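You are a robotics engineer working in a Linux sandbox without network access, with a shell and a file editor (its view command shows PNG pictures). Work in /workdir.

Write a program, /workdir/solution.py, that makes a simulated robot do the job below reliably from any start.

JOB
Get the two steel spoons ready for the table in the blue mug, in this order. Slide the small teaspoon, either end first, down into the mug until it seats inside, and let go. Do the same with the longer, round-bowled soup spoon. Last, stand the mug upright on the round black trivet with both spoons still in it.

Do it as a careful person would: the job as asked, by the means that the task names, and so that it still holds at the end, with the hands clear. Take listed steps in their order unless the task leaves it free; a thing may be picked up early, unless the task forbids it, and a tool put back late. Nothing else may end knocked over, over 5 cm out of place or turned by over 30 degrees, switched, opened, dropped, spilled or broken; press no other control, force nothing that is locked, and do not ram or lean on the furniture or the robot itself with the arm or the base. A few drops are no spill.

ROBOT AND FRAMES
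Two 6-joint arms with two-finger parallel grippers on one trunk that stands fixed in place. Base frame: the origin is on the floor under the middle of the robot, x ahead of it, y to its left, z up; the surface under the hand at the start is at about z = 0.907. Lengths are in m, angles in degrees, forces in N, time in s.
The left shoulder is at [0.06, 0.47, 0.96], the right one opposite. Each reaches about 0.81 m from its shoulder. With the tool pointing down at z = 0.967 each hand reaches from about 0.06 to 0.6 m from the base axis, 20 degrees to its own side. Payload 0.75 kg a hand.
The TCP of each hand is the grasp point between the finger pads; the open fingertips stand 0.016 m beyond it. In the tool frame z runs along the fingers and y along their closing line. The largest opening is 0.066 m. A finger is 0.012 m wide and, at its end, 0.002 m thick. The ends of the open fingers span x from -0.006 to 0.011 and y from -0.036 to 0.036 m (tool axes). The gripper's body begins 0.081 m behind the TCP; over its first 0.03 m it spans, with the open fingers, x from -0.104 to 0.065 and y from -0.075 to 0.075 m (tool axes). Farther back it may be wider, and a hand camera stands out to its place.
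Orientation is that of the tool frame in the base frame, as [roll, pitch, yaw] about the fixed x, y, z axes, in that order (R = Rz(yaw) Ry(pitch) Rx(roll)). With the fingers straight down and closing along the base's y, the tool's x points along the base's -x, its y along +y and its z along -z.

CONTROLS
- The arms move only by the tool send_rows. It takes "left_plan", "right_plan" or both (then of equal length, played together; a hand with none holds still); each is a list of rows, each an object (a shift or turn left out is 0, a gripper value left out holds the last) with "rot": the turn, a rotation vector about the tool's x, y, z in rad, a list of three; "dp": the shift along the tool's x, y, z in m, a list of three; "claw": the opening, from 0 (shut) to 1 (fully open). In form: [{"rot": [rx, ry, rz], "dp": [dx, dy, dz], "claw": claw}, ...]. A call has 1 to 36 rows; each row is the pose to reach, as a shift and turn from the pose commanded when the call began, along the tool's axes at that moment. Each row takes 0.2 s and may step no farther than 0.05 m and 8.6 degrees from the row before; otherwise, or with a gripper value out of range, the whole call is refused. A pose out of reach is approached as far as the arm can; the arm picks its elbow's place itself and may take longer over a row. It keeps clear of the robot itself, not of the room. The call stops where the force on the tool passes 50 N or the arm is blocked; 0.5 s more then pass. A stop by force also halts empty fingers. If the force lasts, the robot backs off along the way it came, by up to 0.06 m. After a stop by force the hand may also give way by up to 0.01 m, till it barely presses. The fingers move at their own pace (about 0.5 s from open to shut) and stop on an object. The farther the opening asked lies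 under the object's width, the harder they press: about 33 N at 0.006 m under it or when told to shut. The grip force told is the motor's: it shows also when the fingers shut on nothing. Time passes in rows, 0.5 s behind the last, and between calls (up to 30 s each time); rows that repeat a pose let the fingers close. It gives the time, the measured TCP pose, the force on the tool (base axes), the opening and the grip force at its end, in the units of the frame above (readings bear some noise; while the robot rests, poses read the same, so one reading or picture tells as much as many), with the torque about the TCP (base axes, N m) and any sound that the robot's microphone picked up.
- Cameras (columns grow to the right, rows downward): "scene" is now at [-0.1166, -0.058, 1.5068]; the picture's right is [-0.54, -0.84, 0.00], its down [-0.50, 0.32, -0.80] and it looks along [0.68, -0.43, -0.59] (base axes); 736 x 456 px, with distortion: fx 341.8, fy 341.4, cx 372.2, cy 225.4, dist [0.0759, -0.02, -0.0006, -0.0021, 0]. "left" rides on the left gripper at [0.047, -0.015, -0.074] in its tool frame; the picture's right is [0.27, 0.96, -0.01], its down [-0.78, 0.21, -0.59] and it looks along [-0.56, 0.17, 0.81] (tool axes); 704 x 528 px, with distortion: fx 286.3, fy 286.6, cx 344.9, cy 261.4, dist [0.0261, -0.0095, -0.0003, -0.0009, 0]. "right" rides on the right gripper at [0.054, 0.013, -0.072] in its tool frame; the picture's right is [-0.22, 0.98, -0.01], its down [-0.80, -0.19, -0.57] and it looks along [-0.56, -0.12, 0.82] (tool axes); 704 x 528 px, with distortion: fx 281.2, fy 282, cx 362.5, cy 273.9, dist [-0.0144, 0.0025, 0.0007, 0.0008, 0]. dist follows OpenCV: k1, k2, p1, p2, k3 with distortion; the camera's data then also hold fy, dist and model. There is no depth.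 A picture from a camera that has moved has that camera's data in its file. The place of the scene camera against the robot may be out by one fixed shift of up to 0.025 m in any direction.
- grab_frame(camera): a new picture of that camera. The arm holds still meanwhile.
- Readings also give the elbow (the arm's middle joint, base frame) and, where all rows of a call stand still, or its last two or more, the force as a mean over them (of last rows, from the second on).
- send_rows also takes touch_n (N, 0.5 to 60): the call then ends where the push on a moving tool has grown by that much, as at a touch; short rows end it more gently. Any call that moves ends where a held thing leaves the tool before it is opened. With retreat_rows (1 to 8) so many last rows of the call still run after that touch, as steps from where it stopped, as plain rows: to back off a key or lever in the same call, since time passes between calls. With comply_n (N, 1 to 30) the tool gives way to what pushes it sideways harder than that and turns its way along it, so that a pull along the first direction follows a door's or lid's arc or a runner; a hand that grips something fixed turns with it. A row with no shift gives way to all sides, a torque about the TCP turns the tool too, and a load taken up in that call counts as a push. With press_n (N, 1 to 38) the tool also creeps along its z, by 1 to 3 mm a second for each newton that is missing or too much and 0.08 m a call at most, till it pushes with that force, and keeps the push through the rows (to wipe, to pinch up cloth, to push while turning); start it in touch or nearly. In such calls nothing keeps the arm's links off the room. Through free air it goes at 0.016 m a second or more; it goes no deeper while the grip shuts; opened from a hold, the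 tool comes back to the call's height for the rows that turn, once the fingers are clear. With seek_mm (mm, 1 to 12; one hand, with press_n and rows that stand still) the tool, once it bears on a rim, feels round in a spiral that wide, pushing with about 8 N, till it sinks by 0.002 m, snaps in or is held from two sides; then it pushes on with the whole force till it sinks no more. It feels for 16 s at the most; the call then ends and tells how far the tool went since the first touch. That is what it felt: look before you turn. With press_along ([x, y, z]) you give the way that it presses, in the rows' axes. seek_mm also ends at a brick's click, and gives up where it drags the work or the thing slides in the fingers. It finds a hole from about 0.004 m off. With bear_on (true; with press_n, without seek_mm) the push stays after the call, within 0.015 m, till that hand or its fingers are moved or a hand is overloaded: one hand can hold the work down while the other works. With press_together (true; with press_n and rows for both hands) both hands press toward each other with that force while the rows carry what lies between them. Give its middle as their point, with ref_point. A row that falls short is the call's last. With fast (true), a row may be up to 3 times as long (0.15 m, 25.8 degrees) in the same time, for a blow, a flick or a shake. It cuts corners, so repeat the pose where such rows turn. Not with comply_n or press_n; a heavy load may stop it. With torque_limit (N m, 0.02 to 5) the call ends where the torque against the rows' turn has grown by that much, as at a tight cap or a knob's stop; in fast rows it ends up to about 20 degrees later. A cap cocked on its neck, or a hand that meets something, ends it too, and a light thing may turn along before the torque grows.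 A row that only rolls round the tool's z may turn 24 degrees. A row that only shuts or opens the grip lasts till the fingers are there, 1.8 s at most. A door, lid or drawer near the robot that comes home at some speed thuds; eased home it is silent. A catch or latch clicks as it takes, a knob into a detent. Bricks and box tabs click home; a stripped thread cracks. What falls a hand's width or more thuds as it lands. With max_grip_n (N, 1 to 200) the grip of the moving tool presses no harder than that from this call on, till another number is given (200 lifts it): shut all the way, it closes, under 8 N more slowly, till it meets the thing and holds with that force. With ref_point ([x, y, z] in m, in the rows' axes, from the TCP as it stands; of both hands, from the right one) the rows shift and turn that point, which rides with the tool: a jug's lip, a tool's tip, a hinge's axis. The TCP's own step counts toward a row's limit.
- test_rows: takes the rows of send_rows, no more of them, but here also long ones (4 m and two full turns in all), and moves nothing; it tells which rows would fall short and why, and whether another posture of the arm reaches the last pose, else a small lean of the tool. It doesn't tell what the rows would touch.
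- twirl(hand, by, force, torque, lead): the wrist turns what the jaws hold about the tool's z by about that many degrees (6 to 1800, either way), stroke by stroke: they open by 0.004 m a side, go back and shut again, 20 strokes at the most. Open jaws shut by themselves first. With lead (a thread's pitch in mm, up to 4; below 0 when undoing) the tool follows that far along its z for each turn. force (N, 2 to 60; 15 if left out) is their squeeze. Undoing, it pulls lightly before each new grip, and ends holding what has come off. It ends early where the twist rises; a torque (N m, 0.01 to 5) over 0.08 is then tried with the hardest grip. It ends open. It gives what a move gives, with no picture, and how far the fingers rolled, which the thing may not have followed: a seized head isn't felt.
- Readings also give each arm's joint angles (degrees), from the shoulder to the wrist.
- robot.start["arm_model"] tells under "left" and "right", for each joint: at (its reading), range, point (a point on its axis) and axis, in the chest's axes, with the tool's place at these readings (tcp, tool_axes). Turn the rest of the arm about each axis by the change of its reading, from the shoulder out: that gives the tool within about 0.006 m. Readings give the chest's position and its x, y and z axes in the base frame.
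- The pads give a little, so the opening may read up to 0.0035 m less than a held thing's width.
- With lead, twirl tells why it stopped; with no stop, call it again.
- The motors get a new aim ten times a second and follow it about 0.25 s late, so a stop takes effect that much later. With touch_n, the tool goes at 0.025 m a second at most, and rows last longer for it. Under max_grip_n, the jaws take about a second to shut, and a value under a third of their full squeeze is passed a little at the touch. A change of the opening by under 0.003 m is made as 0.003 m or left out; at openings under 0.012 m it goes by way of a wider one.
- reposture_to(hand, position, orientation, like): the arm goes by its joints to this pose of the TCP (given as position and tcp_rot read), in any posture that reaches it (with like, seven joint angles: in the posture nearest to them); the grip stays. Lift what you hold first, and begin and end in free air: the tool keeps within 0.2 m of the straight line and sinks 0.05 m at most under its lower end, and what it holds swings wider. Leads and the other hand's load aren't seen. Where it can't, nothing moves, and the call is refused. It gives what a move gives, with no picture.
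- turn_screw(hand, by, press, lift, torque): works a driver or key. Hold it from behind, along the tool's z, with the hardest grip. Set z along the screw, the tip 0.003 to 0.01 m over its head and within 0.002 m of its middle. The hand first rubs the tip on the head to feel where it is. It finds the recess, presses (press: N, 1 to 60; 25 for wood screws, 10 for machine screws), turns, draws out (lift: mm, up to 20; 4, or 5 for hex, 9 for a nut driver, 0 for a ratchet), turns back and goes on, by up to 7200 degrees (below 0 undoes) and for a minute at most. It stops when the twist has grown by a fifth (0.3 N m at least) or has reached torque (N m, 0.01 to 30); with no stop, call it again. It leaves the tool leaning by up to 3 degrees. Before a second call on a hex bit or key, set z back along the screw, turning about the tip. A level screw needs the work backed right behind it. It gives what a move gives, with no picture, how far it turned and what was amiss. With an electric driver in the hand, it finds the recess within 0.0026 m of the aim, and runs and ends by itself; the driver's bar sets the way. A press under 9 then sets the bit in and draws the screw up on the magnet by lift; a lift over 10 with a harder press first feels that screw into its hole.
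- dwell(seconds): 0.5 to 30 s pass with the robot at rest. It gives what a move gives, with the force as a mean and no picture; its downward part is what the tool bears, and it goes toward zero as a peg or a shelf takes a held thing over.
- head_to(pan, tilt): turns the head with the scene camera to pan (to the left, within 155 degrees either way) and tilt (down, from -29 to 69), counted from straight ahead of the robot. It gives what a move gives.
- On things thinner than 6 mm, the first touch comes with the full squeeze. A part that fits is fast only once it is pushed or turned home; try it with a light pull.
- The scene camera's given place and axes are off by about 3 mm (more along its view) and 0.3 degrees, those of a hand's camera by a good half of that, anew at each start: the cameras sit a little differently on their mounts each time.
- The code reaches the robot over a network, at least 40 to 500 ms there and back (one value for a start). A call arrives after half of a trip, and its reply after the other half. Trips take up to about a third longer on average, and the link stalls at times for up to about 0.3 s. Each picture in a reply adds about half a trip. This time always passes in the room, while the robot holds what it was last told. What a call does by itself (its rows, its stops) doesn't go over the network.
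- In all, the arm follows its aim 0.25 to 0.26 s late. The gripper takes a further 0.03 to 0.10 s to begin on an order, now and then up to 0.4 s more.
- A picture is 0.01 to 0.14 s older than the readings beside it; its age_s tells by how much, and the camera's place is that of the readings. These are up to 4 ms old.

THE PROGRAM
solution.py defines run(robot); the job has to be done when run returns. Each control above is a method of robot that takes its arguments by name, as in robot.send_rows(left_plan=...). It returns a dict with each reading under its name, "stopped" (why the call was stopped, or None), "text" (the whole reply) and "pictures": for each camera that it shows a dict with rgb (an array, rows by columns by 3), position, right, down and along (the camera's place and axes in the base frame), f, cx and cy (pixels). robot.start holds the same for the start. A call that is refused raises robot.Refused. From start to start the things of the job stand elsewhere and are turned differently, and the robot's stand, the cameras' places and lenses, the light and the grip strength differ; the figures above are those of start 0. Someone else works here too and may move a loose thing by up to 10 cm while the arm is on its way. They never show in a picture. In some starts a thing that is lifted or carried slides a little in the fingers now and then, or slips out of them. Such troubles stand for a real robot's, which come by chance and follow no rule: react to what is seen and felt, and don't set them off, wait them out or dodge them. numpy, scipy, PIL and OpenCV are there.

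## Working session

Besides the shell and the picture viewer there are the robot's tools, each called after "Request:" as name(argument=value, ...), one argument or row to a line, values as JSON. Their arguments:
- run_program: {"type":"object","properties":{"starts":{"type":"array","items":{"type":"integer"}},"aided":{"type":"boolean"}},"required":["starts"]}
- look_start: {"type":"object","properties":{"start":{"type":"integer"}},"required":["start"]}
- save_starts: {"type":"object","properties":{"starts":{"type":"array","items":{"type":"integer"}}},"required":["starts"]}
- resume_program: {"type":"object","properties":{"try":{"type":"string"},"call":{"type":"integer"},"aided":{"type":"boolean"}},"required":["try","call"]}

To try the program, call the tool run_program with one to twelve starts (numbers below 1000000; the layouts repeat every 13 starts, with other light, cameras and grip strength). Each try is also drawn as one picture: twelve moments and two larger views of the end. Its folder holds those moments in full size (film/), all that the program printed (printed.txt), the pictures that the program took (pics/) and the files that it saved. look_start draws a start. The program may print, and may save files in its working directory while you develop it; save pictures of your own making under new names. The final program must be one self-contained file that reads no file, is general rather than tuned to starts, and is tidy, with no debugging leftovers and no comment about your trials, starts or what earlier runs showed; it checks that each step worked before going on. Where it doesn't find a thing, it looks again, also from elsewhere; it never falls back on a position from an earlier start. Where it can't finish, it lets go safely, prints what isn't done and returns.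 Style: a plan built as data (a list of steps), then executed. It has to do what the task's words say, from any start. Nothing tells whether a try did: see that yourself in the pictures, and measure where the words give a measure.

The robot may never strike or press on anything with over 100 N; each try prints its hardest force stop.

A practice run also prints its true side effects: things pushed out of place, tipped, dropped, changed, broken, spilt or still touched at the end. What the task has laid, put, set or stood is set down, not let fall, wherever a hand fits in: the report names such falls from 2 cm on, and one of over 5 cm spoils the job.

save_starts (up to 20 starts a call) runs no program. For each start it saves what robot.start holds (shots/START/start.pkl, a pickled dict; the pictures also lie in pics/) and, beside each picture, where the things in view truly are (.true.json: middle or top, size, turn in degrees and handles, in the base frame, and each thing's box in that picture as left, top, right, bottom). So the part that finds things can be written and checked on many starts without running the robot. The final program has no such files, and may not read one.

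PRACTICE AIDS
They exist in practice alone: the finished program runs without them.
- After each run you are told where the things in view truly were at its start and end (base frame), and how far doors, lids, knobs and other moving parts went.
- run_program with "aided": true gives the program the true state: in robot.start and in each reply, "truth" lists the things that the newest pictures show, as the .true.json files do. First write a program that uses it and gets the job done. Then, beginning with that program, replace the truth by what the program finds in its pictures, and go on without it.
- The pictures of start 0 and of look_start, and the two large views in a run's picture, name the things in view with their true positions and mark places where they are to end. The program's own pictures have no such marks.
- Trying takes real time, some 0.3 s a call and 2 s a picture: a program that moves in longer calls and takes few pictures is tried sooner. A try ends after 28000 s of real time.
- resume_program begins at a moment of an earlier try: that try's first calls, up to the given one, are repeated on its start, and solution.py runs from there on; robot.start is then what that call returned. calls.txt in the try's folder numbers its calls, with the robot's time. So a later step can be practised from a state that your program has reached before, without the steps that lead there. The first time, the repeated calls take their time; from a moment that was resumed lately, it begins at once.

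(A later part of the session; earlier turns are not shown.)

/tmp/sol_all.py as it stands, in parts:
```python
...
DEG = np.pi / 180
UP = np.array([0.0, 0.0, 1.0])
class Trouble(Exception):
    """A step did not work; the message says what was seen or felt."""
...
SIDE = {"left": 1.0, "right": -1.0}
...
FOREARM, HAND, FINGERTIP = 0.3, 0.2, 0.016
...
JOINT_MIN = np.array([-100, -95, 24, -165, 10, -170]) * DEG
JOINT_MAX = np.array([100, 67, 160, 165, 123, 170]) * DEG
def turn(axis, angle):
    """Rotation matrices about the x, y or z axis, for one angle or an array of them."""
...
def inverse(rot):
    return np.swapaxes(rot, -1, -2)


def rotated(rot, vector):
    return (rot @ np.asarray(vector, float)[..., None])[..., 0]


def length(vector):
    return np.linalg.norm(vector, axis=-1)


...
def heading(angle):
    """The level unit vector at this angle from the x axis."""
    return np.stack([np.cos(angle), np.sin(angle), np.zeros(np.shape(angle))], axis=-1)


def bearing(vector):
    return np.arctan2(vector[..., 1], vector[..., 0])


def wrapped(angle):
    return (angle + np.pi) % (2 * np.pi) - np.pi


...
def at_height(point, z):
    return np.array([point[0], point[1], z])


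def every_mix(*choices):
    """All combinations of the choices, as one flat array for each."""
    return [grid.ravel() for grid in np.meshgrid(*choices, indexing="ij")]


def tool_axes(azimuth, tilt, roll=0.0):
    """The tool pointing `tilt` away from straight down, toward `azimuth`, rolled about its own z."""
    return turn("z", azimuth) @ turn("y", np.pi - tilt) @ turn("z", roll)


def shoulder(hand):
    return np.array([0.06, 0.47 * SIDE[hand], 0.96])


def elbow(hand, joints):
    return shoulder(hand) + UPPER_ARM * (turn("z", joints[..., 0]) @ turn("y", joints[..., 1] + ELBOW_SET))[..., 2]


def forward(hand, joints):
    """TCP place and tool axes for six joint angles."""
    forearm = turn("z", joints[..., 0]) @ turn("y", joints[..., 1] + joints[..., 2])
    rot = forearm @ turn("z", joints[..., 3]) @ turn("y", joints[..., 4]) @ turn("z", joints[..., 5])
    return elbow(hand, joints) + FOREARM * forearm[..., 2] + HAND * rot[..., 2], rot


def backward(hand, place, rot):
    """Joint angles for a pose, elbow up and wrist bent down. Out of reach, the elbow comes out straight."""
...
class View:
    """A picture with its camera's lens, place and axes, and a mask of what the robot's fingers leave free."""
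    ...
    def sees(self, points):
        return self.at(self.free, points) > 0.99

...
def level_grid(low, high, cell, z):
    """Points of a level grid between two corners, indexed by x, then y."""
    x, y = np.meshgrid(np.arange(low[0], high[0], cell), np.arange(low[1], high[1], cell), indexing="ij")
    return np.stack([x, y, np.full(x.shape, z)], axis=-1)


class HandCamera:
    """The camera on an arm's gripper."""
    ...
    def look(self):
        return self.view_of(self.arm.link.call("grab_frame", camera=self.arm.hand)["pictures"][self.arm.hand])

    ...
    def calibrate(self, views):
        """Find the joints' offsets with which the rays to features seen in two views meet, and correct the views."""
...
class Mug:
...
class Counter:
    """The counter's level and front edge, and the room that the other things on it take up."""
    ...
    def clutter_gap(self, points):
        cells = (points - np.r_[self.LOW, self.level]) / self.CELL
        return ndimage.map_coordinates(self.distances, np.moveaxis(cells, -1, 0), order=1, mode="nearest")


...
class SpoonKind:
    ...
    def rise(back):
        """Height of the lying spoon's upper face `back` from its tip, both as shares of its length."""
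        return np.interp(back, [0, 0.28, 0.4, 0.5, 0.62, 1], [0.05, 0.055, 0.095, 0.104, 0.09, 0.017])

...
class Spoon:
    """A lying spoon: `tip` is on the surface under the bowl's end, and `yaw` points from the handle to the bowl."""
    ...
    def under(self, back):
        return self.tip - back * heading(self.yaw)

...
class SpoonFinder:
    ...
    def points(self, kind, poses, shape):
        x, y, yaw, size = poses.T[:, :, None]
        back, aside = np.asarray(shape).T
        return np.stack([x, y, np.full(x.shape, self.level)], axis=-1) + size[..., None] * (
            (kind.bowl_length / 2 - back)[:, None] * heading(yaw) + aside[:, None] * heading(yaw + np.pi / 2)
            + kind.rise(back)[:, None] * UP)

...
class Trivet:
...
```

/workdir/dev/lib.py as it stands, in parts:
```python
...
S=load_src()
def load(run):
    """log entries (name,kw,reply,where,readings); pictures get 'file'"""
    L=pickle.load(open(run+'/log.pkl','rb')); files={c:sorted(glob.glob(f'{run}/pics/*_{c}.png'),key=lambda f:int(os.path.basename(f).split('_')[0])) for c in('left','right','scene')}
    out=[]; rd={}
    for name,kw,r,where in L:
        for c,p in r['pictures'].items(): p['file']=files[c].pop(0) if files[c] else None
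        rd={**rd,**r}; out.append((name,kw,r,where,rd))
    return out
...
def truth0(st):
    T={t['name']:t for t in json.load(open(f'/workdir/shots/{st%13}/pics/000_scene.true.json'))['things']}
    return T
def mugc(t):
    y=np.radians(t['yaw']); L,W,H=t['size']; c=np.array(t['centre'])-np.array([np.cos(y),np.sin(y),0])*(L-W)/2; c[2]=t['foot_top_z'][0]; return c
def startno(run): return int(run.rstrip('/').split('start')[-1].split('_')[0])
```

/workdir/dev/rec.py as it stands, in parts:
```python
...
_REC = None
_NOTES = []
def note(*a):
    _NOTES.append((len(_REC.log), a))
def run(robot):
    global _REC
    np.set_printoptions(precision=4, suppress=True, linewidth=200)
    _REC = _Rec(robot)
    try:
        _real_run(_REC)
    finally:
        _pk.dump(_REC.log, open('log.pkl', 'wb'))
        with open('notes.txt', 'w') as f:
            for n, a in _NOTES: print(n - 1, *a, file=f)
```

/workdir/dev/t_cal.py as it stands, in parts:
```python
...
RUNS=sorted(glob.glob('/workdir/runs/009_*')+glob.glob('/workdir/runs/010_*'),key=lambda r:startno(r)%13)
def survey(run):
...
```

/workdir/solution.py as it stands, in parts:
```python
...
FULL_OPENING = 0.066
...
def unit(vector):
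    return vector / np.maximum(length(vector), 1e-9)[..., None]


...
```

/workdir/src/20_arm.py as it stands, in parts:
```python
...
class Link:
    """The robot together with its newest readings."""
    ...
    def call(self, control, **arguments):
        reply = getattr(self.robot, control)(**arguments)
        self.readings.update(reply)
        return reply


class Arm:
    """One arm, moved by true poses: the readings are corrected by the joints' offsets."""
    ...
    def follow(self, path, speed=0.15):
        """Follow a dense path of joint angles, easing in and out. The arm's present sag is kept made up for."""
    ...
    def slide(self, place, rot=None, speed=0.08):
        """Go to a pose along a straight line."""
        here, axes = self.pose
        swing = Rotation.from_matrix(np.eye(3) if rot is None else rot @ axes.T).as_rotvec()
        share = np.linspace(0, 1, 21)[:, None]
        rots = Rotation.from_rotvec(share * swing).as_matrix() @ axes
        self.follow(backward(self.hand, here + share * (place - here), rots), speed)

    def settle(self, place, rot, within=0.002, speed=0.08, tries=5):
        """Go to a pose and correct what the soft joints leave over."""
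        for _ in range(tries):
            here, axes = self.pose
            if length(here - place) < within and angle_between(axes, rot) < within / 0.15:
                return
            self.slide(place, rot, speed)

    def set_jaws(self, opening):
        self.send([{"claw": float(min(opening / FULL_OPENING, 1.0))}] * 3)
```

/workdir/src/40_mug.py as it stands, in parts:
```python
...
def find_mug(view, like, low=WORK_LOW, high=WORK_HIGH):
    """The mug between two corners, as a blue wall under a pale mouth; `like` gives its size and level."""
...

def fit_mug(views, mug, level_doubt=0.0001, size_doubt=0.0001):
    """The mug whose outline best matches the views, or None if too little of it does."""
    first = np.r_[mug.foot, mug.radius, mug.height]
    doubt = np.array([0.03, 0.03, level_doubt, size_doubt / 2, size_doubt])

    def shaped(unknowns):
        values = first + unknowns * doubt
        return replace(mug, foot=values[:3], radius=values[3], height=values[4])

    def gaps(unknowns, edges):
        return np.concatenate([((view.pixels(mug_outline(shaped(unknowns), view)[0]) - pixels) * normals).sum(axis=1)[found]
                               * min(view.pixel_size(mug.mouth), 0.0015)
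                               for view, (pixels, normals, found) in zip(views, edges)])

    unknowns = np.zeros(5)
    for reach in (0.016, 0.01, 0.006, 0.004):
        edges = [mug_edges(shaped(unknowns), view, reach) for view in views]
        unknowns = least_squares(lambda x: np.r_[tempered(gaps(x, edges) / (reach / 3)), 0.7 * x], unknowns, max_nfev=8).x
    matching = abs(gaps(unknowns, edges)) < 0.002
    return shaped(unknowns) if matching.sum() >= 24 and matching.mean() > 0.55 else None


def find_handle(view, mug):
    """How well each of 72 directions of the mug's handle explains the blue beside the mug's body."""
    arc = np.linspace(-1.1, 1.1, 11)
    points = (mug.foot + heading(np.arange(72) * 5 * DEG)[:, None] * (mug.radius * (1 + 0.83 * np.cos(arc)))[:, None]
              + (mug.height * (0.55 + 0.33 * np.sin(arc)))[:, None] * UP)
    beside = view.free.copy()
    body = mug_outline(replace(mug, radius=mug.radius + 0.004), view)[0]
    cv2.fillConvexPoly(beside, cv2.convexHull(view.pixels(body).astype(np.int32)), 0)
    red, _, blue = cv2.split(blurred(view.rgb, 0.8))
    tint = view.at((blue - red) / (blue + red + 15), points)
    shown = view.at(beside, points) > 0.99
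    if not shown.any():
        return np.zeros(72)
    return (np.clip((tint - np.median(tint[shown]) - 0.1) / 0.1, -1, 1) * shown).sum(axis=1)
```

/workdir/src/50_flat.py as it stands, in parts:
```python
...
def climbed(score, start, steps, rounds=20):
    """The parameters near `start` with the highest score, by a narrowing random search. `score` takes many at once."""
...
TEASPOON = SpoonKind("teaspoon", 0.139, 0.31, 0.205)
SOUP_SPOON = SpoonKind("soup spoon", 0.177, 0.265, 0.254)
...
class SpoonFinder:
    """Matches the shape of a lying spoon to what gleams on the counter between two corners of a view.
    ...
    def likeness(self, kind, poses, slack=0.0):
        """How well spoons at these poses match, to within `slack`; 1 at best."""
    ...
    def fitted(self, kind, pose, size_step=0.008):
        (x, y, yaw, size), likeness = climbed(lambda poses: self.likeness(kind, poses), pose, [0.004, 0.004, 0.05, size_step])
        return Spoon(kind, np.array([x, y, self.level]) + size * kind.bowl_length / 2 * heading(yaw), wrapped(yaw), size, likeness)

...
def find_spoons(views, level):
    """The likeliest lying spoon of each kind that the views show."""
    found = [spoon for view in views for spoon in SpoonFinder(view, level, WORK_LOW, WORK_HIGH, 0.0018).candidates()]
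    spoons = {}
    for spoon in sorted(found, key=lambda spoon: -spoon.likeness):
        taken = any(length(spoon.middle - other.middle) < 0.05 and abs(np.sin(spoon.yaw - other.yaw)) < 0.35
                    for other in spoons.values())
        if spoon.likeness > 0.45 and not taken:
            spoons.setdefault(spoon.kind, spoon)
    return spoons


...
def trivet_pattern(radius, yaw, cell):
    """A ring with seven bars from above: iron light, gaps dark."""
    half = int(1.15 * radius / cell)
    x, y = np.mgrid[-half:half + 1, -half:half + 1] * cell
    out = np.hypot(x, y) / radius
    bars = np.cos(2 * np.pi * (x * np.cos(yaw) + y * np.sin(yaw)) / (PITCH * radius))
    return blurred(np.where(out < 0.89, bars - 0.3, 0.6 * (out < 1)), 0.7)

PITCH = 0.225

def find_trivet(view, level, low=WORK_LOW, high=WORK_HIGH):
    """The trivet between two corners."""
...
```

```bash
cd /workdir && cat > src/60_plan.py <<'E'
# ---------------------------------------------------------------------------------------------- choosing poses and ways

# Balls that cover the hand, as x, y, z in tool axes and a radius.
HAND_BALLS = np.array([[0, 0.018, -0.035, 0.017], [0, -0.018, -0.035, 0.017], [0, 0.028, -0.062, 0.026],
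                       [0, -0.028, -0.062, 0.026], [0, 0.047, -0.097, 0.03], [0, -0.047, -0.097, 0.03],
                       [-0.076, 0.018, -0.105, 0.03], [-0.076, -0.018, -0.105, 0.03], [0.048, 0, -0.085, 0.026],
                       [0, 0, -0.14, 0.042], [0, 0, -HAND, 0.045]])
TIP_BALLS = np.array([[0, 0.018, 0.005, 0.011], [0, -0.018, 0.005, 0.011]])
TOO_COSTLY = 9.0


def pinch(value, easy, tight):
    """A cost that is 0 while the value is easy, 1 where it is tight, and steep beyond that."""
    excess = np.maximum((value - easy) / (tight - easy), 0)
    return excess**2 + 20 * np.maximum(excess - 1, 0)**2


def cylinder_gap(points, top, radius):
    beside, above = length((points - top)[..., :2]) - radius, points[..., 2] - top[2]
    return np.hypot(np.maximum(beside, 0), np.maximum(above, 0)) + np.minimum(np.maximum(beside, above), 0)


def carried(place, rot, points):
    """Where points given in a pose's own axes are; poses come first in the result's axes."""
    return place[..., None, :] + points @ inverse(rot)


@dataclass
class Scene:
    """What is known of the counter and the things on it. `standing` holds the way that each spoon in the mug leans."""
    level: float
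    mug: Mug = None
    trivet: Trivet = None
    counter: Counter = None
    lying: dict = field(default_factory=dict)
    standing: dict = field(default_factory=dict)

    def set_level(self, level):
        for point in [self.mug.foot, self.trivet.top] + [spoon.tip for spoon in self.lying.values()]:
            point[2] += level - self.level
        self.level = level

    def mug_gap(self, points):
        """Distance to the mug, its handle and the spoons that stand in it."""
        mug = self.mug
        gaps = [cylinder_gap(points, mug.mouth, mug.radius)]
        gaps += [cylinder_gap(points, mug.mouth + out * mug.radius * heading(mug.handle) - 0.006 * UP, 0.009)
                 for out in (1.2, 1.5, 1.8)]
        gaps += [length(points - point) - 0.008 for kind, lean in self.standing.items() for point in standing_handle(mug, kind, lean)[::2]]
        return np.min(gaps, axis=0)

    def cost(self, hand, joints, more_balls=np.zeros((0, 4)), with_mug=True):
        """How near these joint angles bring the arm to its limits and to things."""
        place, rot = forward(hand, joints)
        balls = np.vstack([HAND_BALLS, more_balls])
        bend, wrist = elbow(hand, joints)[..., None, :], (place - HAND * rot[..., 2])[..., None, :]
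        centres = np.concatenate([carried(place, rot, balls[:, :3]), bend + np.arange(4)[:, None] / 4 * (wrist - bend)], axis=-2)
        radii = np.r_[balls[:, 3], [0.045] * 4]
        margin = np.clip(radii / 0.03, 0.4, 1.5)
        gaps = np.minimum(centres[..., 2] - self.level, cylinder_gap(centres, self.trivet.top, self.trivet.radius))
        if with_mug:
            gaps = np.minimum(gaps, self.mug_gap(centres))
        return (pinch(np.minimum(joints - JOINT_MIN, JOINT_MAX - joints), 22 * DEG, 5 * DEG).sum(axis=-1)
                + pinch((gaps - radii) / margin, 0.03, 0.01).max(axis=-1)
                + pinch(self.counter.clutter_gap(centres) - radii, 0.07, 0.025).max(axis=-1))

    def pose_cost(self, hand, place, rot, **options):
        return self.cost(hand, backward(hand, place, rot), **options)

    def spot_cost(self, places, radius):
        """How crowded these spots of the counter are for a thing of this radius, the mug left aside."""
        gaps = [self.counter.clutter_gap(places), places[..., 0] - self.counter.front,
                length((places - self.trivet.top)[..., :2]) - self.trivet.radius]
        gaps += [length((places - spoon.under(share * spoon.length))[..., :2]) - 0.015
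                 for spoon in self.lying.values() for share in np.linspace(0.1, 1, 5)]
        return pinch(np.min(gaps, axis=0) - radius, 0.06, 0.015)


def standing_handle(mug, kind, lean):
    """Points on the part of a spoon that stands out of the mug, when it leans toward the bearing `lean`."""
    across, depth = 1.6 * mug.radius, mug.height - Mug.FLOOR
    inside = np.hypot(across, depth)
    out = np.linspace(0, max(kind.usual_length - inside, 0.02), 7)[:, None] / inside
    return mug.mouth + (mug.radius - Mug.WALL + across * out) * heading(lean)[..., None, :] + depth * out * UP


def route(start, goal, cost):
    """A smooth way between two sets of joint angles, bent so that `cost` stays low along it."""
    share = np.linspace(0, 1, 33)
    waves = np.sin(np.pi * np.outer(share, [1, 2, 3, 4])) / [1, 2, 3, 4]

    def ways(bends):
        return start + share[:, None] * (goal - start) + waves @ bends.reshape(-1, 4, 6)

    def totals(bends):
        return np.log1p(cost(ways(bends)).mean(axis=1) + 0.15 * (bends**2).sum(axis=1))

    def with_slope(bend):
        values = totals(np.vstack([bend, bend + 1e-4 * np.eye(len(bend))]))
        return values[0], (values[1:] - values[0]) / 1e-4

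    guesses = np.random.default_rng(0).standard_normal((150, 24)) * np.linspace(0, 0.4, 150)[:, None]
    way = ways(minimize(with_slope, guesses[totals(guesses).argmin()], jac=True, method="L-BFGS-B", options={"maxfun": 45}).x)[0]
    costs = cost(way)
    if costs.max() > TOO_COSTLY + max(costs[0], costs[-1]):
        raise Trouble("no clear way was found for the arm")
    return way


@dataclass
class SpoonGrip:
    """A hold on a lying spoon's handle, `back` from its tip.

    The tool tilts toward the bowl by `tilt`, is rolled by `roll` (none or half a turn) and comes in turned by
    `skew` against the handle, which the jaws straighten as they shut.
    """
    hand: str
    back: float
    tilt: float
    roll: float
    skew: float

    @property
    def axes(self):
        """The tool's axes in those of the held spoon: x toward the bowl, z out of its face."""
        return tool_axes(0.0, self.tilt, self.roll)

    def offset(self, spoon):
        """From the spoon's tip to the TCP, in the held spoon's axes."""
        height = FINGERTIP * np.cos(self.tilt) + 0.008 * abs(np.sin(self.tilt))
        ahead = -self.back - (height - spoon.length * spoon.kind.rise(self.back / spoon.length)) * np.tan(self.tilt)
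        return np.stack([ahead, np.zeros(np.shape(ahead)), height], axis=-1)

    def on_counter(self, spoon):
        axes = turn("z", spoon.yaw + self.skew)
        return spoon.under(self.back) + rotated(axes, self.offset(spoon) + [self.back, 0, 0]), axes @ self.axes

    def at_mug(self, spoon, mug, lean, slant):
        """The TCP's places short of the mug, over its mouth and with the spoon seated, and the tool's axes.

        The spoon's handle is `slant` from upright, toward the bearing `lean`.
        """
        axes = turn("z", lean + np.pi) @ turn("y", np.pi / 2 - slant)
        to_tcp = rotated(axes, self.offset(spoon) - spoon.length * spoon.kind.rise(0) * UP)
        aside = np.tan(slant)[..., None] * heading(lean)
        tips = [mug.mouth + 0.03 * UP - 0.085 * heading(lean), mug.mouth + 0.025 * UP - 0.008 * aside,
                mug.foot + Mug.FLOOR * UP - 0.4 * (mug.height - Mug.FLOOR) * aside]
        return [tip + to_tcp for tip in tips], axes @ self.axes


def hover_over(place, rot, height):
    """The place `height` above a grip, on the way that the hand comes in by."""
    return place + height * (UP - 0.5 * rot[..., 2] * [1, 1, 0])


def cheapest(costs, *choices):
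    best = np.argmin(costs)
    return (costs[best], *(choice[best] for choice in choices))


def choose_insertion(scene, spoon, grip):
    """The cost, lean and slant of the best way to put a spoon held like this into the mug."""
    leans, slants = every_mix(np.arange(-180, 180, 10) * DEG, np.array([8, 15, 22]) * DEG)
    places, rot = grip.at_mug(spoon, scene.mug, leans, slants)
    costs = np.max([scene.pose_cost(grip.hand, place, rot) for place in places], axis=0)
    return cheapest(costs + 0.3 * pinch(slants, 22 * DEG, 8 * DEG), leans, slants)


def grip_cost(scene, spoon, grip):
    place, rot = grip.on_counter(spoon)
    return np.max([scene.pose_cost(grip.hand, hover_over(place, rot, height), rot) for height in (0, 0.05)], axis=0)


def choose_spoon_grip(scene, spoon):
    """The cost and grip that serve best to take the spoon and to put it into the mug."""
    back = min(spoon.length - 0.02, scene.mug.height + 0.02)
    skews = np.arange(-20, 21, 5) * DEG
    options = []
    for hand, tilt, roll in zip(*every_mix(list(SIDE), np.arange(-40, 41, 10) * DEG, [0, np.pi])):
        grip = SpoonGrip(str(hand), back, tilt, roll, skews)
        cost, grip.skew = cheapest(grip_cost(scene, spoon, grip) + (skews / (14 * DEG))**2, skews)
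        if cost < TOO_COSTLY:
            cost += choose_insertion(scene, spoon, grip)[0] + pinch(abs(tilt), 20 * DEG, 40 * DEG) + 0.1 * roll
        options.append((cost, grip))
    return min(options, key=lambda option: option[0])


@dataclass
class MugGrip:
    """A hold on the mug's rim, on the left (`side` 1) or right (-1) as seen along the tool's `azimuth`."""
    hand: str
    azimuth: float
    tilt: float
    side: float

    def pose(self, mug, mouth, swing=0.0):
        """The tool's pose with the mug's mouth at `mouth` and the mug turned by `swing`."""
        azimuth, tilt, side = self.azimuth + swing, np.asarray(self.tilt)[..., None], np.asarray(self.side)[..., None]
        depth = np.interp(tilt, np.array([30, 45, 55]) * DEG, [0.02, 0.016, 0.012])
        rot = tool_axes(azimuth, self.tilt)
        tips = (mouth + side * (mug.radius - Mug.WALL / 2) * heading(azimuth + np.pi / 2)
                + depth * (0.65 * np.tan(tilt) * heading(azimuth) - UP))
        return tips - FINGERTIP * rot[..., 2], rot


def choose_set_down(scene, grip, feet, extra_costs):
    """The cost, foot place and swing of the best way to set the held mug down at one of these places."""
    which, swings = every_mix(np.arange(len(feet)), np.arange(-120, 121, 10) * DEG)
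    mug, feet = scene.mug, feet[which]
    place, rot = grip.pose(mug, feet + mug.height * UP, swings)
    handles = feet + 1.7 * mug.radius * heading(mug.handle + swings) + mug.height / 2 * UP
    costs = (scene.pose_cost(grip.hand, place + 0.025 * UP, rot, with_mug=False) + extra_costs[which]
             + pinch(scene.counter.clutter_gap(handles), 0.06, 0.02) + 0.2 * swings**2)
    return cheapest(costs, feet, swings)


def choose_mug_grip(scene, hand, feet, extra_costs):
    """The cost and grip that serve best to take the mug and to set it down at one of these places."""
    grips = MugGrip(hand, *every_mix(np.arange(-120, 121, 8) * DEG, np.array([20, 30, 38, 45, 50, 55]) * DEG, [-1, 1]))
    place, rot = grips.pose(scene.mug, scene.mug.mouth)
    costs = np.max([scene.pose_cost(hand, hover_over(place, rot, height), rot) for height in (0, 0.045)], axis=0)
    costs += pinch(grips.tilt, 38 * DEG, 55 * DEG)
    for taken in [scene.mug.handle, *scene.standing.values()]:
        costs += pinch(abs(wrapped(grips.azimuth + grips.side * np.pi / 2 - taken)), 80 * DEG, 42 * DEG)
    options = []
    for k in np.argsort(costs)[:80]:
        grip = MugGrip(hand, grips.azimuth[k], grips.tilt[k], grips.side[k])
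        options.append((costs[k] + choose_set_down(scene, grip, feet, extra_costs)[0], grip))
    return min(options, key=lambda option: option[0])


def trivet_places(scene, hand):
    """Places for the mug's foot, from the trivet's middle a little toward the arm, and what each costs."""
    short = np.arange(5) * 0.005
    return scene.trivet.top + short[:, None] * heading(bearing(shoulder(hand) - scene.trivet.top)), (short / 0.011)**2


E
cat > dev/t_plan.py <<'E'
from t_cal import *
def scene_of(run):
    T=truth0(startno(run)); z=T['mug']['foot_top_z'][0]
    mug=S.Mug(mugc(T['mug']),T['mug']['size'][1]/2,T['mug']['size'][2],np.radians(T['mug']['yaw']))
    tr=S.Trivet(S.at_height(T['trivet']['centre'],z+0.018),T['trivet']['size'][0]/2)
    ly={}
    for k in (S.TEASPOON,S.SOUP_SPOON):
        t=T[k.name]; y=np.radians(t['yaw']); ly[k]=S.Spoon(k,S.at_height(t['centre'],z)+t['size'][0]/2*S.heading(y),y,t['size'][0])
    f=run+'/counter.pkl'
    if not os.path.exists(f):
        o=survey(run); pickle.dump(S.Counter(o['left']+o['right']+o['scene'][1:],z,[(mug.foot,0.1),(tr.top,0.115)]+[(s.middle,s.length/2+0.02) for s in ly.values()]),open(f,'wb'))
    return S.Scene(z,mug,tr,pickle.load(open(f,'rb')),ly)
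d=lambda a:np.degrees(a).round().astype(int)
if __name__=='__main__':
  for run in RUNS:
    sc=scene_of(run); t=time.time(); line=f'{startno(run):2d}'
    for k in (S.TEASPOON,S.SOUP_SPOON):
        sp=sc.lying[k]; c,g=S.choose_spoon_grip(sc,sp); ci,lean,sl=S.choose_insertion(sc,sp,g)
        line+=f' | {c:5.1f} {g.hand[0]} t{d(g.tilt):3d} r{d(g.roll):3d} sk{d(g.skew):3d} ins {ci:4.1f} {d(lean):4d} {d(sl):2d}'; sc.standing[k]=lean
    c,g=S.choose_mug_grip(sc,'right',*S.trivet_places(sc,'right')); c2,foot,sw=S.choose_set_down(sc,g,*S.trivet_places(sc,'right'))
    print(line,f'| mug {c:5.1f} az{d(g.azimuth)} t{d(g.tilt)} s{g.side} down {c2:.1f} sw{d(sw)} {S.length(foot-sc.trivet.top):.3f}',round(time.time()-t,1))
E
cd dev; python3 t_plan.py
```

```text
13 |   0.0 r t 10 r  0 sk  0 ins  0.0    0 22 |   0.0 r t 10 r  0 sk  0 ins  0.0    0 22 | mug   0.3 az-24 t20 s-1 down 0.0 sw0 0.000 0.3
 1 |   0.4 l t 20 r  0 sk  0 ins  0.0  -60 22 |   5.5 r t-20 r180 sk  0 ins  5.2   40  8 | mug  26.0 az72 t20 s1 down 0.0 sw-10 0.000 0.3
 2 |   0.0 l t 10 r  0 sk  0 ins  0.0  -20 22 |   1.2 r t-10 r  0 sk  0 ins  1.2   30  8 | mug   8.6 az72 t55 s1 down 0.0 sw0 0.000 0.3
16 |   0.6 l t  0 r  0 sk  5 ins  0.3   10 22 |   0.2 r t  0 r  0 sk  0 ins  0.2   30 15 | mug   3.6 az48 t45 s1 down 0.8 sw0 0.005 0.2
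 4 |   0.0 l t 10 r  0 sk  0 ins  0.0  -80 22 |   0.4 r t 10 r  0 sk  0 ins  0.4  -30 22 | mug   0.3 az-24 t20 s1 down 0.0 sw0 0.000 0.3
 5 |  29.1 l t-20 r  0 sk  5 ins  6.6  -70 15 |   0.1 r t 20 r  0 sk  0 ins  0.1   20 22 | mug   0.8 az16 t30 s1 down 0.0 sw20 0.000 0.2
 6 |   6.3 l t-20 r180 sk-15 ins  3.8    0 15 |   0.1 r t  0 r  0 sk  0 ins  0.1   30 22 | mug   3.2 az8 t45 s-1 down 0.4 sw10 0.005 0.2
 7 |   0.9 l t  0 r180 sk  0 ins  0.5  -90 15 |   0.1 r t 20 r  0 sk  0 ins  0.1   90 22 | mug   4.1 az56 t45 s1 down 0.7 sw-10 0.005 0.2
 8 |  10.5 l t-20 r  0 sk 20 ins  7.7  -30 15 |   0.0 r t 10 r  0 sk  0 ins  0.0   20 22 | mug   0.8 az64 t30 s1 down 0.0 sw0 0.000 0.3
 9 |   0.0 l t 10 r  0 sk  0 ins  0.0  -60 22 |   1.3 r t-10 r  0 sk  0 ins  1.3   30  8 | mug  16.0 az48 t55 s1 down 0.0 sw10 0.000 0.3
10 |   1.0 l t 10 r  0 sk  5 ins  0.0 -110 22 |   0.8 r t 20 r  0 sk  5 ins  0.4   80 22 | mug   2.1 az32 t30 s1 down 0.3 sw20 0.000 0.2
11 |   1.1 l t  0 r  0 sk  5 ins  1.0  -10  8 |   0.6 r t  0 r  0 sk  0 ins  0.6   20  8 | mug   3.9 az24 t45 s-1 down 0.0 sw0 0.000 0.2
12 |  26.6 l t-20 r180 sk  0 ins 13.9    0 22 |   0.2 r t  0 r  0 sk  0 ins  0.2   20 15 | mug   1.1 az16 t38 s-1 down 0.0 sw0 0.000 0.2
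```

```bash
cd /workdir && python3 - <<'E'
p='/workdir/src/60_plan.py'; s=open(p).read()
s=s.replace('''    return cheapest(costs + 0.3 * pinch(slants, 22 * DEG, 8 * DEG), leans, slants)
''','''    costs += pinch(abs(wrapped(leans - scene.kept_free)), 115 * DEG, 75 * DEG)
    return cheapest(costs + 0.3 * pinch(slants, 22 * DEG, 8 * DEG), leans, slants)
''')
s=s.replace('''    """What is known of the counter and the things on it. `standing` holds the way that each spoon in the mug leans."""
''','''    """What is known of the counter and the things on it.

    `standing` holds the bearing toward which each spoon in the mug leans, and `kept_free` the bearing of the part of
    the rim that the hand needs to carry the mug.
    """
''').replace('''    standing: dict = field(default_factory=dict)
''','''    standing: dict = field(default_factory=dict)
    kept_free: float = 0.0
''')
s=s.replace('''@dataclass
class MugGrip''','''def choose_fetching_grip(scene, spoon):
    """The cost and grip that serve best just to take the spoon, however it then sits in the hand."""
    options = []
    for hand, share in zip(*every_mix(list(SIDE), [0.45, 0.6])):
        tilts, rolls, skews = every_mix(np.arange(-60, 61, 5) * DEG, [0, np.pi], np.arange(-45, 46, 5) * DEG)
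        costs = grip_cost(scene, spoon, SpoonGrip(str(hand), share * spoon.length, tilts, rolls, skews))
        cost, *angles = cheapest(costs + (skews / (25 * DEG))**2 + pinch(abs(tilts), 25 * DEG, 55 * DEG), tilts, rolls, skews)
        options.append((cost, SpoonGrip(str(hand), share * spoon.length, *angles)))
    return min(options, key=lambda option: option[0])


def choose_lay_down(scene, spoon, grip):
    """The held spoon as it would best lie on the counter to be taken anew."""
    spots = level_grid((scene.counter.front + 0.06, -0.5), (0.65, 0.5), 0.03, scene.level).reshape(-1, 3)
    which, yaws = every_mix(np.arange(len(spots)), spoon.yaw + np.arange(-90, 91, 22.5) * DEG)
    laid = replace(spoon, tip=spots[which] + spoon.length / 2 * heading(yaws), yaw=yaws)
    costs = grip_cost(scene, laid, grip) + 2 * length(laid.middle - spoon.middle) + 0.1 * (yaws - spoon.yaw)**2
    costs += np.min([grip_cost(scene, laid, SpoonGrip(grip.hand, 0.115, 10 * DEG, roll, 0.0)) for roll in (0, np.pi)], axis=0)
    for point in (laid.tip, laid.middle, laid.under(spoon.length)):
        costs += scene.spot_cost(point, 0.02) + pinch(scene.mug_gap(point), 0.09, 0.04)
    _, tip, yaw = cheapest(costs, laid.tip, yaws)
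    return replace(spoon, tip=tip, yaw=yaw)


@dataclass
class MugGrip''')
s+='''def handy_places(scene):
    """Free places of the counter where the mug would be easy to reach for both arms, and what each costs."""
    spots = level_grid((scene.counter.front + 0.07, -0.16), (0.62, 0.16), 0.02, scene.level).reshape(-1, 3)
    costs = scene.spot_cost(spots, 1.6 * scene.mug.radius) + 2 * length(spots - scene.mug.foot)
    for hand in SIDE:
        costs += pinch(length((spots - shoulder(hand))[:, :2]), 0.56, 0.68)
    best = np.argsort(costs)[:8]
    return spots[best], costs[best]


def looking(hand, swing, reach, height, target, aside=0.0, roll=0.0):
    """Joint angles with the wrist held high and the hand's camera looking past the fingers at the target."""
    wrist = shoulder(hand) + reach * heading(swing) + height * UP
    line = unit(target - wrist)
    rot = tool_axes(bearing(line) + aside, np.arccos(-line[2]), roll) @ turn("y", 14 * DEG)
    return backward(hand, wrist + HAND * rot[:, 2], rot)


'''
open(p,'w').write(s)

p='/workdir/src/20_arm.py'; s=open(p).read()
s=s.replace('''    def set_jaws''','''    def sink(self, farthest, give, step=0.003):
        """Go down in short steps till something holds the hand up, with its command `give` ahead. Tells if it did."""
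        heights = [self.pose[0][2]]
        window = int(np.ceil(give / step)) + 1
        while heights[0] - heights[-1] < farthest and len(heights) < 3 * (farthest + give) / step:
            self.slide(self.pose[0] - step * UP)
            heights.append(self.pose[0][2])
            if len(heights) > window and heights[-window - 1] - heights[-1] < window * step - give:
                return True
        return False

    def set_jaws''')
open(p,'w').write(s)

p='/workdir/src/50_flat.py'; s=open(p).read()
s=s.replace("(PITCH * radius))","(0.225 * radius))").replace("\nPITCH = 0.225\n","\n")
s=s.replace('''@dataclass
class Trivet''','''def refit_spoon(view, spoon):
    """The spoon as a close view shows it, near where it was last seen."""
    finder = SpoonFinder(view, spoon.tip[2], spoon.middle[:2] - 0.15, spoon.middle[:2] + 0.15, 0.001)
    pose = [*spoon.under(spoon.length * spoon.kind.bowl_length / 2)[:2], spoon.yaw, spoon.length]
    pose, _ = climbed(lambda poses: finder.likeness(spoon.kind, poses, 0.004), pose, [0.012, 0.012, 0.1, 0])
    return finder.fitted(spoon.kind, pose, 0.006 * view.sees(np.array([spoon.under(-0.01), spoon.under(spoon.length + 0.01)])).all())


@dataclass
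class Trivet''').replace("spoon.likeness > 0.45 and","spoon.likeness > 0.55 and")
open(p,'w').write(s)
E
cat > src/70_job.py <<'E'
# ---------------------------------------------------------------------------------------------- doing the steps

ROUGH_LEVEL = 0.907

# Poses to look from: the arm's swing, the wrist's reach and height, and the tool's turn aside and roll, in degrees.
LOOKOUTS = [(-35, 0.22, 0.47, 20, 0), (-35, 0.28, 0.45, 0, 70), (0, 0.12, 0.5, -25, 20), (35, 0.2, 0.48, 0, 70),
            (35, 0.28, 0.45, -20, 0), (30, 0.2, 0.47, 0, -70), (0, 0.3, 0.46, 25, -10), (-25, 0.18, 0.48, 0, -70)]


class Job:
    def __init__(self, robot):
        self.link = Link(robot)
        self.arms = {hand: Arm(self.link, hand) for hand in SIDE}
        self.cameras = {hand: HandCamera(arm) for hand, arm in self.arms.items()}
        self.head_shift = np.zeros(3)
        self.scene = Scene(ROUGH_LEVEL)
        self.surveyed = False

    # ------------------------------------------------------------------ looking

    def head_view(self):
        view = View(self.link.call("grab_frame", camera="scene")["pictures"]["scene"])
        view.place += self.head_shift
        return view

    def rest_joints(self, hand):
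        return looking(hand, -15 * DEG * SIDE[hand], 0.15, 0.47, np.array([0.55, 0.1 * SIDE[hand], self.scene.level]))

    def face_mug(self, like):
        """Turn the head till the mug shows, and then toward the mug."""
        for pan in (0, -30, 30):
            self.link.call("head_to", pan=pan, tilt=42)
            view = self.head_view()
            mug = find_mug(view, like)
            if mug:
                self.link.call("head_to", pan=float(bearing(mug.foot - view.place - [0, 0.05, 0]) / DEG), tilt=42)
                return mug
        raise Trouble("the blue mug is not to be seen")

    def look_around(self, hand, target):
        arm, views, mirror = self.arms[hand], [], -SIDE[hand] * DEG
        poses = [looking(hand, bearing(target - shoulder(hand)) + swing * mirror, reach, height, target, aside * mirror, roll * mirror)
                 for swing, reach, height, aside, roll in LOOKOUTS]
        for joints in poses + [self.rest_joints(hand)]:
            arm.follow(np.linspace(arm.joints, joints, 40), 0.2)
            self.link.call("dwell", seconds=0.5)
            views.append(self.cameras[hand].look())
        return views

    def survey(self):
        """Calibrate both arms by their cameras, and find the counter and everything on it."""
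        scene = self.scene
        for hand, arm in self.arms.items():
            arm.follow(np.linspace(arm.joints, self.rest_joints(hand), 40), 0.2)
        mug = self.face_mug(Mug(scene.level * UP))
        views = []
        for hand, camera in self.cameras.items():
            own = self.look_around(hand, np.array([0.68, mug.foot[1] - 0.1, scene.level + 0.02]))
            camera.calibrate(own)
            views += own
        head = self.head_view()
        mug = find_mug(head, mug) or mug
        sightings = [(view, sighted_mug(view, mug, 0.06, 0.008)) for view in views]
        sightings = [(view, seen) for view, seen in sightings if seen]
        if len(sightings) < 4:
            raise Trouble("the hands' cameras hardly show the mug")
        mug.foot = np.median([seen.foot for _, seen in sightings], axis=0)
        mug = fit_mug([view for view, seen in sightings if length(seen.foot - mug.foot) < 0.03], mug, 0.012, 0.008, 0.004)
        by_head = mug and sighted_mug(head, mug, 0.06)
        if not by_head:
            raise Trouble("the cameras disagree about the mug")
        self.head_shift += mug.foot - by_head.foot
        head.place += mug.foot - by_head.foot
        views.append(head)
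        scene.mug, scene.level = mug, mug.foot[2]
        self.note_handle(views)
        trivets = [trivet for trivet in (find_trivet(view, scene.level) for view in views[1::2] + [head]) if trivet]
        if not trivets:
            raise Trouble("the trivet is not to be seen")
        scene.trivet = Trivet(np.median([trivet.top for trivet in trivets], axis=0), np.median([trivet.radius for trivet in trivets]))
        scene.lying = find_spoons(views, scene.level)
        movable = [(mug.foot, 0.1), (scene.trivet.top, scene.trivet.radius + 0.025)]
        scene.counter = Counter(views, scene.level, movable + [(spoon.middle, spoon.length / 2 + 0.02) for spoon in scene.lying.values()])
        self.surveyed = True
        note('survey', scene.mug, scene.trivet, scene.lying.values(), self.head_shift, [a.offsets / DEG for a in self.arms.values()])  #DEV
        keep('survey', self)  #DEV

    def note_handle(self, views):
        mug = self.scene.mug
        sightings = [(view, sighted_mug(view, mug, 0.03)) for view in views]
        mug.handle = 5 * DEG * np.argmax(sum(find_handle(view, seen) for view, seen in sightings if seen))

    def observe(self):
        """With both arms at rest, see where everything is now."""
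        scene = self.scene
        views = [self.head_view()] + [camera.look() for camera in self.cameras.values()]
        mug = next(filter(None, (sighted_mug(view, scene.mug, 0.45) for view in views)), None)
        if not mug:
            raise Trouble("the mug is not to be seen standing")
        scene.mug = mug
        self.note_handle(views)
        scene.lying = find_spoons(views, scene.level)
        note('observe', scene.mug, scene.lying.values())  #DEV
        keep('observe', self)  #DEV

    # ------------------------------------------------------------------ moving

    def travel(self, hand, goal, balls=TIP_BALLS, extra_cost=lambda joints: 0, speed=0.15):
        arm = self.arms[hand]
        arm.follow(route(arm.joints, goal, lambda joints: self.scene.cost(hand, joints, balls) + extra_cost(joints)), speed)

    def rest(self, hand):
        if abs(self.arms[hand].joints - self.rest_joints(hand)).max() > 5 * DEG:
            self.travel(hand, self.rest_joints(hand), speed=0.2)
        if self.arms[hand].opening < FULL_OPENING - 0.003:
            self.arms[hand].set_jaws(FULL_OPENING)

    def check_hold(self, hand, name):
        if self.arms[hand].opening < 0.0012:
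            raise Trouble(f"the {name} is not in the fingers")

    # ------------------------------------------------------------------ the spoons

    def pick_up(self, spoon, grip):
        """Take a lying spoon. Returns it as last seen, and the grip as it came out."""
        scene, arm, name = self.scene, self.arms[grip.hand], spoon.kind.name

        def seen_again():
            seen = refit_spoon(self.cameras[grip.hand].look(), spoon)
            note('refit', seen)  #DEV
            if seen.likeness < 0.3:
                raise Trouble(f"the {name} is no longer where it was")
            scene.lying[spoon.kind] = seen
            return seen

        place, rot = grip.on_counter(spoon)
        self.travel(grip.hand, backward(grip.hand, hover_over(place, rot, 0.09), rot))
        for height in (0.04, 0.012):
            spoon = seen_again()
            place, rot = grip.on_counter(spoon)
            if height < 0.02:
                arm.set_jaws(0.036)
            arm.settle(hover_over(place, rot, height) if height > 0.02 else place + height * UP, rot, 0.004)
        if not arm.sink(0.026, 0.006) or abs(arm.pose[0][2] - place[2]) > 0.012:
            raise Trouble(f"the fingers did not find the counter beside the {name}")
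        scene.set_level(scene.level + arm.pose[0][2] - place[2])
        note('level', scene.level)  #DEV
        spoon = seen_again()
        arm.set_jaws(0)
        self.check_hold(grip.hand, name)
        ahead = (arm.pose[0] - grip.on_counter(spoon)[0]) @ heading(spoon.yaw)
        del scene.lying[spoon.kind]
        arm.slide(hover_over(*arm.pose, 0.045))
        self.check_hold(grip.hand, name)
        return spoon, replace(grip, back=grip.back - ahead, skew=0.0)

    def carry_spoon(self, spoon, grip, place, rot):
        """Carry the held spoon to a pose of the tool, low and over the counter."""
        backs = np.linspace(0.1, 0.95, 5)
        centres = (spoon.length * np.column_stack([-backs, 0 * backs, spoon.kind.rise(backs)]) - grip.offset(spoon)) @ grip.axes
        balls = np.column_stack([centres, [0.022, 0.016, 0.012, 0.012, 0.012]])

        def exposure(joints):
            middle = carried(*forward(grip.hand, joints), centres[1:2])[..., 0, :]
            return ((middle[..., 2] - self.scene.level) / 0.2)**2 + 0.3 * np.minimum(
                pinch(middle[..., 0] - self.scene.counter.front, 0.09, 0.0), 5)

        self.travel(grip.hand, backward(grip.hand, place, rot), balls, exposure, 0.12)
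        self.check_hold(grip.hand, spoon.kind.name)

    def lay_down(self, spoon, grip):
        arm = self.arms[grip.hand]
        laid = choose_lay_down(self.scene, spoon, grip)
        place, rot = grip.on_counter(laid)
        self.carry_spoon(spoon, grip, place + 0.04 * UP, rot)
        arm.settle(place + 0.012 * UP, rot, 0.004)
        arm.sink(0.022, 0.005)
        arm.set_jaws(0.036)
        self.scene.lying[spoon.kind] = laid
        arm.slide(hover_over(*arm.pose, 0.06))

    def put_in(self, kind):
        scene = self.scene
        if kind not in scene.lying:
            raise Trouble(f"the {kind.name} is not to be seen")
        cost, grip = choose_spoon_grip(scene, scene.lying[kind])
        note('grip', cost, grip)  #DEV
        if cost > 5:
            cost, grip = choose_fetching_grip(scene, scene.lying[kind])
            note('fetch', cost, grip)  #DEV
            if cost > 2 * TOO_COSTLY:
                raise Trouble(f"the {kind.name} is out of reach")
            self.lay_down(*self.pick_up(scene.lying[kind], grip))
            cost, grip = choose_spoon_grip(scene, scene.lying[kind])
            note('grip', cost, grip)  #DEV
            for hand in set(SIDE) - {grip.hand}:
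                self.rest(hand)
        self.insert(*self.pick_up(scene.lying[kind], grip))

    def insert(self, spoon, grip):
        scene, arm = self.scene, self.arms[grip.hand]
        for _ in range(3):
            cost, lean, slant = choose_insertion(scene, spoon, grip)
            note('insertion', cost, lean / DEG, slant / DEG)  #DEV
            (short, _, _), rot = grip.at_mug(spoon, scene.mug, lean, slant)
            self.carry_spoon(spoon, grip, short, rot)
            keep('short', self, spoon, grip, lean, slant); self.head_view(); [c.look() for h, c in self.cameras.items() if h != grip.hand]  #DEV
            if self.follow_mug(grip.hand) < 0.02:
                break
        (_, over, seated), rot = grip.at_mug(spoon, scene.mug, lean, slant)
        arm.settle(over, rot, 0.003)
        self.check_hold(grip.hand, spoon.kind.name)
        keep('over', self, spoon, grip, lean, slant); self.head_view(); [c.look() for h, c in self.cameras.items()]  #DEV
        arm.slide(seated + 0.012 * UP, rot, 0.05)
        felt = arm.sink(0.024, 0.005)
        note('seated', felt, arm.pose[0] - seated)  #DEV
        keep('seated', self, spoon, grip, lean, slant)  #DEV
        arm.set_jaws(0.026)
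        scene.standing[spoon.kind] = lean
        arm.slide(arm.pose[0] - 0.05 * rot[:, 2] + 0.025 * UP)

    # ------------------------------------------------------------------ the mug

    def follow_mug(self, hand):
        """Look at the mug, by the hand's camera if that shows it, and tell how far it is from where it was thought."""
        known = self.scene.mug
        seen = sighted_mug(self.cameras[hand].look(), known, 0.13)
        note('follow', seen)  #DEV
        seen = seen or sighted_mug(self.head_view(), known, 0.13)
        if not seen:
            raise Trouble("the mug is no longer to be seen")
        self.scene.mug = seen
        return length(seen.foot - known.foot)

    def move_mug(self, hand, feet, extra_costs):
        scene, arm = self.scene, self.arms[hand]
        cost, grip = choose_mug_grip(scene, hand, feet, extra_costs)
        note('mug grip', cost, grip)  #DEV
        if cost > 2 * TOO_COSTLY:
            raise Trouble("the mug cannot be taken where it stands")
        place, rot = grip.pose(scene.mug, scene.mug.mouth)
        self.travel(hand, backward(hand, hover_over(place, rot, 0.09), rot))
        for height in (0.035, 0.0):
            if self.follow_mug(hand) > 0.025:
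                raise Trouble("the mug is no longer where it was")
            place, rot = grip.pose(scene.mug, scene.mug.mouth)
            if not height:
                arm.set_jaws(0.028)
                arm.settle(hover_over(place, rot, 0.03), rot, 0.003)
            arm.settle(hover_over(place, rot, height), rot, 0.003, tries=2)
        keep('rim', self, grip); self.cameras[hand].look()  #DEV
        if length(arm.pose[0] - place) > 0.008:
            raise Trouble("the fingers did not get down over the mug's rim")
        arm.set_jaws(0)
        self.check_hold(hand, "mug")
        mug = scene.mug
        _, foot, swing = choose_set_down(scene, grip, feet, extra_costs)
        height = max(foot[2], scene.level + 0.012) + mug.height + 0.02
        arm.settle(*grip.pose(mug, at_height(mug.mouth, height)), 0.005, 0.05)
        self.check_hold(hand, "mug")
        keep('lifted', self, grip); self.head_view(); [c.look() for h, c in self.cameras.items()]  #DEV
        share = np.linspace(0, 1, 21)
        way = backward(hand, *grip.pose(mug, at_height(mug.foot, height) + share[:, None] * (foot - mug.foot) * [1, 1, 0], share * swing))
        arm.follow(way + (1 - share[:, None]) * (arm.joints - way[0]), 0.08)
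        arm.settle(*grip.pose(mug, at_height(foot, height), swing), 0.004, 0.05)
        self.check_hold(hand, "mug")
        keep('above', self, grip); self.head_view(); [c.look() for h, c in self.cameras.items()]  #DEV
        place, rot = grip.pose(mug, foot + mug.height * UP, swing)
        for _ in range(14):
            arm.slide(at_height(place, arm.pose[0][2] - 0.004), rot)
        keep('down', self, grip)  #DEV
        arm.set_jaws(0.028)
        scene.mug = replace(mug, foot=foot, handle=mug.handle + swing)
        scene.standing = {kind: lean + swing for kind, lean in scene.standing.items()}
        arm.slide(hover_over(*arm.pose, 0.07))

    def carrying_hand(self):
        return min(SIDE, key=lambda hand: length(shoulder(hand) - self.scene.trivet.top))

    def mug_is_handy(self):
        scene, hand = self.scene, self.carrying_hand()
        cost, grip = choose_mug_grip(scene, hand, *trivet_places(scene, hand))
        scene.kept_free = grip.azimuth + grip.side * 110 * DEG
        note('handy', cost, grip)  #DEV
        return length((scene.mug.foot - shoulder(hand))[:2]) < 0.69

    def bring_mug_near(self):
        hand = min(SIDE, key=lambda hand: length(shoulder(hand) - self.scene.mug.foot))
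        self.move_mug(hand, *handy_places(self.scene))

    def stand_on_trivet(self):
        hand = self.carrying_hand()
        self.move_mug(hand, *trivet_places(self.scene, hand))


def run(robot):
    job = Job(robot)
    job.survey()
    def attempt(f, *a):
        for _ in range(3):
            try:
                f(*a); ok = True
            except Trouble as t:
                print(f.__name__, t); note('TROUBLE', t); ok = False
                for arm in job.arms.values():
                    if arm.pose[0][2] < 1.15:
                        arm.set_jaws(0.03); arm.slide(hover_over(*arm.pose, 0.06))
            for h in SIDE: job.rest(h)
            job.observe()
            if ok: return
    if not job.mug_is_handy():
        attempt(job.bring_mug_near); job.mug_is_handy()
    attempt(job.put_in, TEASPOON); attempt(job.put_in, SOUP_SPOON); attempt(job.stand_on_trivet)
E
python3 - <<'E'
p='/workdir/src/40_mug.py'; s=open(p).read()
s=s.replace("def fit_mug(views, mug, level_doubt=0.0001, size_doubt=0.0001):","def fit_mug(views, mug, level_doubt=0.0001, size_doubt=0.0001, within=0.002):").replace("edges)) < 0.002","edges)) < within")
s=s.replace('''def find_handle''','''def sighted_mug(view, known, reach, size_doubt=0.0001):
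    """The mug as one view shows it within `reach` of where it was known to be, or None."""
    rough = find_mug(view, known, known.foot[:2] - reach, known.foot[:2] + reach)
    return rough and fit_mug([view], rough, size_doubt=size_doubt)


def find_handle''')
open(p,'w').write(s)
p='/workdir/dev/rec.py'; s=open(p).read()
s=s.replace('''def run(robot):
    global''','''_KEPT = []
def _plain(o):
    import dataclasses, copy
    if dataclasses.is_dataclass(o): return {'_c': type(o).__name__, **{f.name: _plain(getattr(o, f.name)) for f in dataclasses.fields(o) if f.name != 'counter'}}
    if isinstance(o, dict): return {'_d': [(_plain(k), _plain(v)) for k, v in o.items()]}
    return copy.deepcopy(o)
def keep(tag, job, *more):
    _KEPT.append(dict(n=len(_REC.log) - 1, tag=tag, scene=_plain(job.scene), offsets={h: a.offsets.copy() for h, a in job.arms.items()}, shift=job.head_shift.copy(), more=[_plain(m) for m in more]))
def run(robot):
    global''').replace("        with open('notes.txt'","        _pk.dump(_KEPT, open('kept.pkl', 'wb'))\n        with open('notes.txt'")
s=s.replace("    _NOTES.append((len(_REC.log), a))","    import re\n    t = ' '.join(str(x) for x in a)\n    t = re.sub(r\"SpoonKind\\(name='(\\w+)[^)]*\\)\", r'\\1', t); t = re.sub(r'np\\.(float64|int64|float32)|array|dict_values', '', t); t = re.sub(r'(\\.\\d{3})\\d+', r'\\1', t)\n    _NOTES.append((len(_REC.log), (t,)))")
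open(p,'w').write(s)
E
cat > build.sh <<'E'
#!/bin/sh
cd /workdir
if [ "$1" = final ]; then cat src/*.py | grep -v '#DEV$' > solution.py; else cat src/*.py dev/rec.py > solution.py; fi
python3 -m py_compile solution.py && wc -l solution.py; rm -rf __pycache__
E
chmod +x build.sh; ./build.sh
```

```text
1405 solution.py
```

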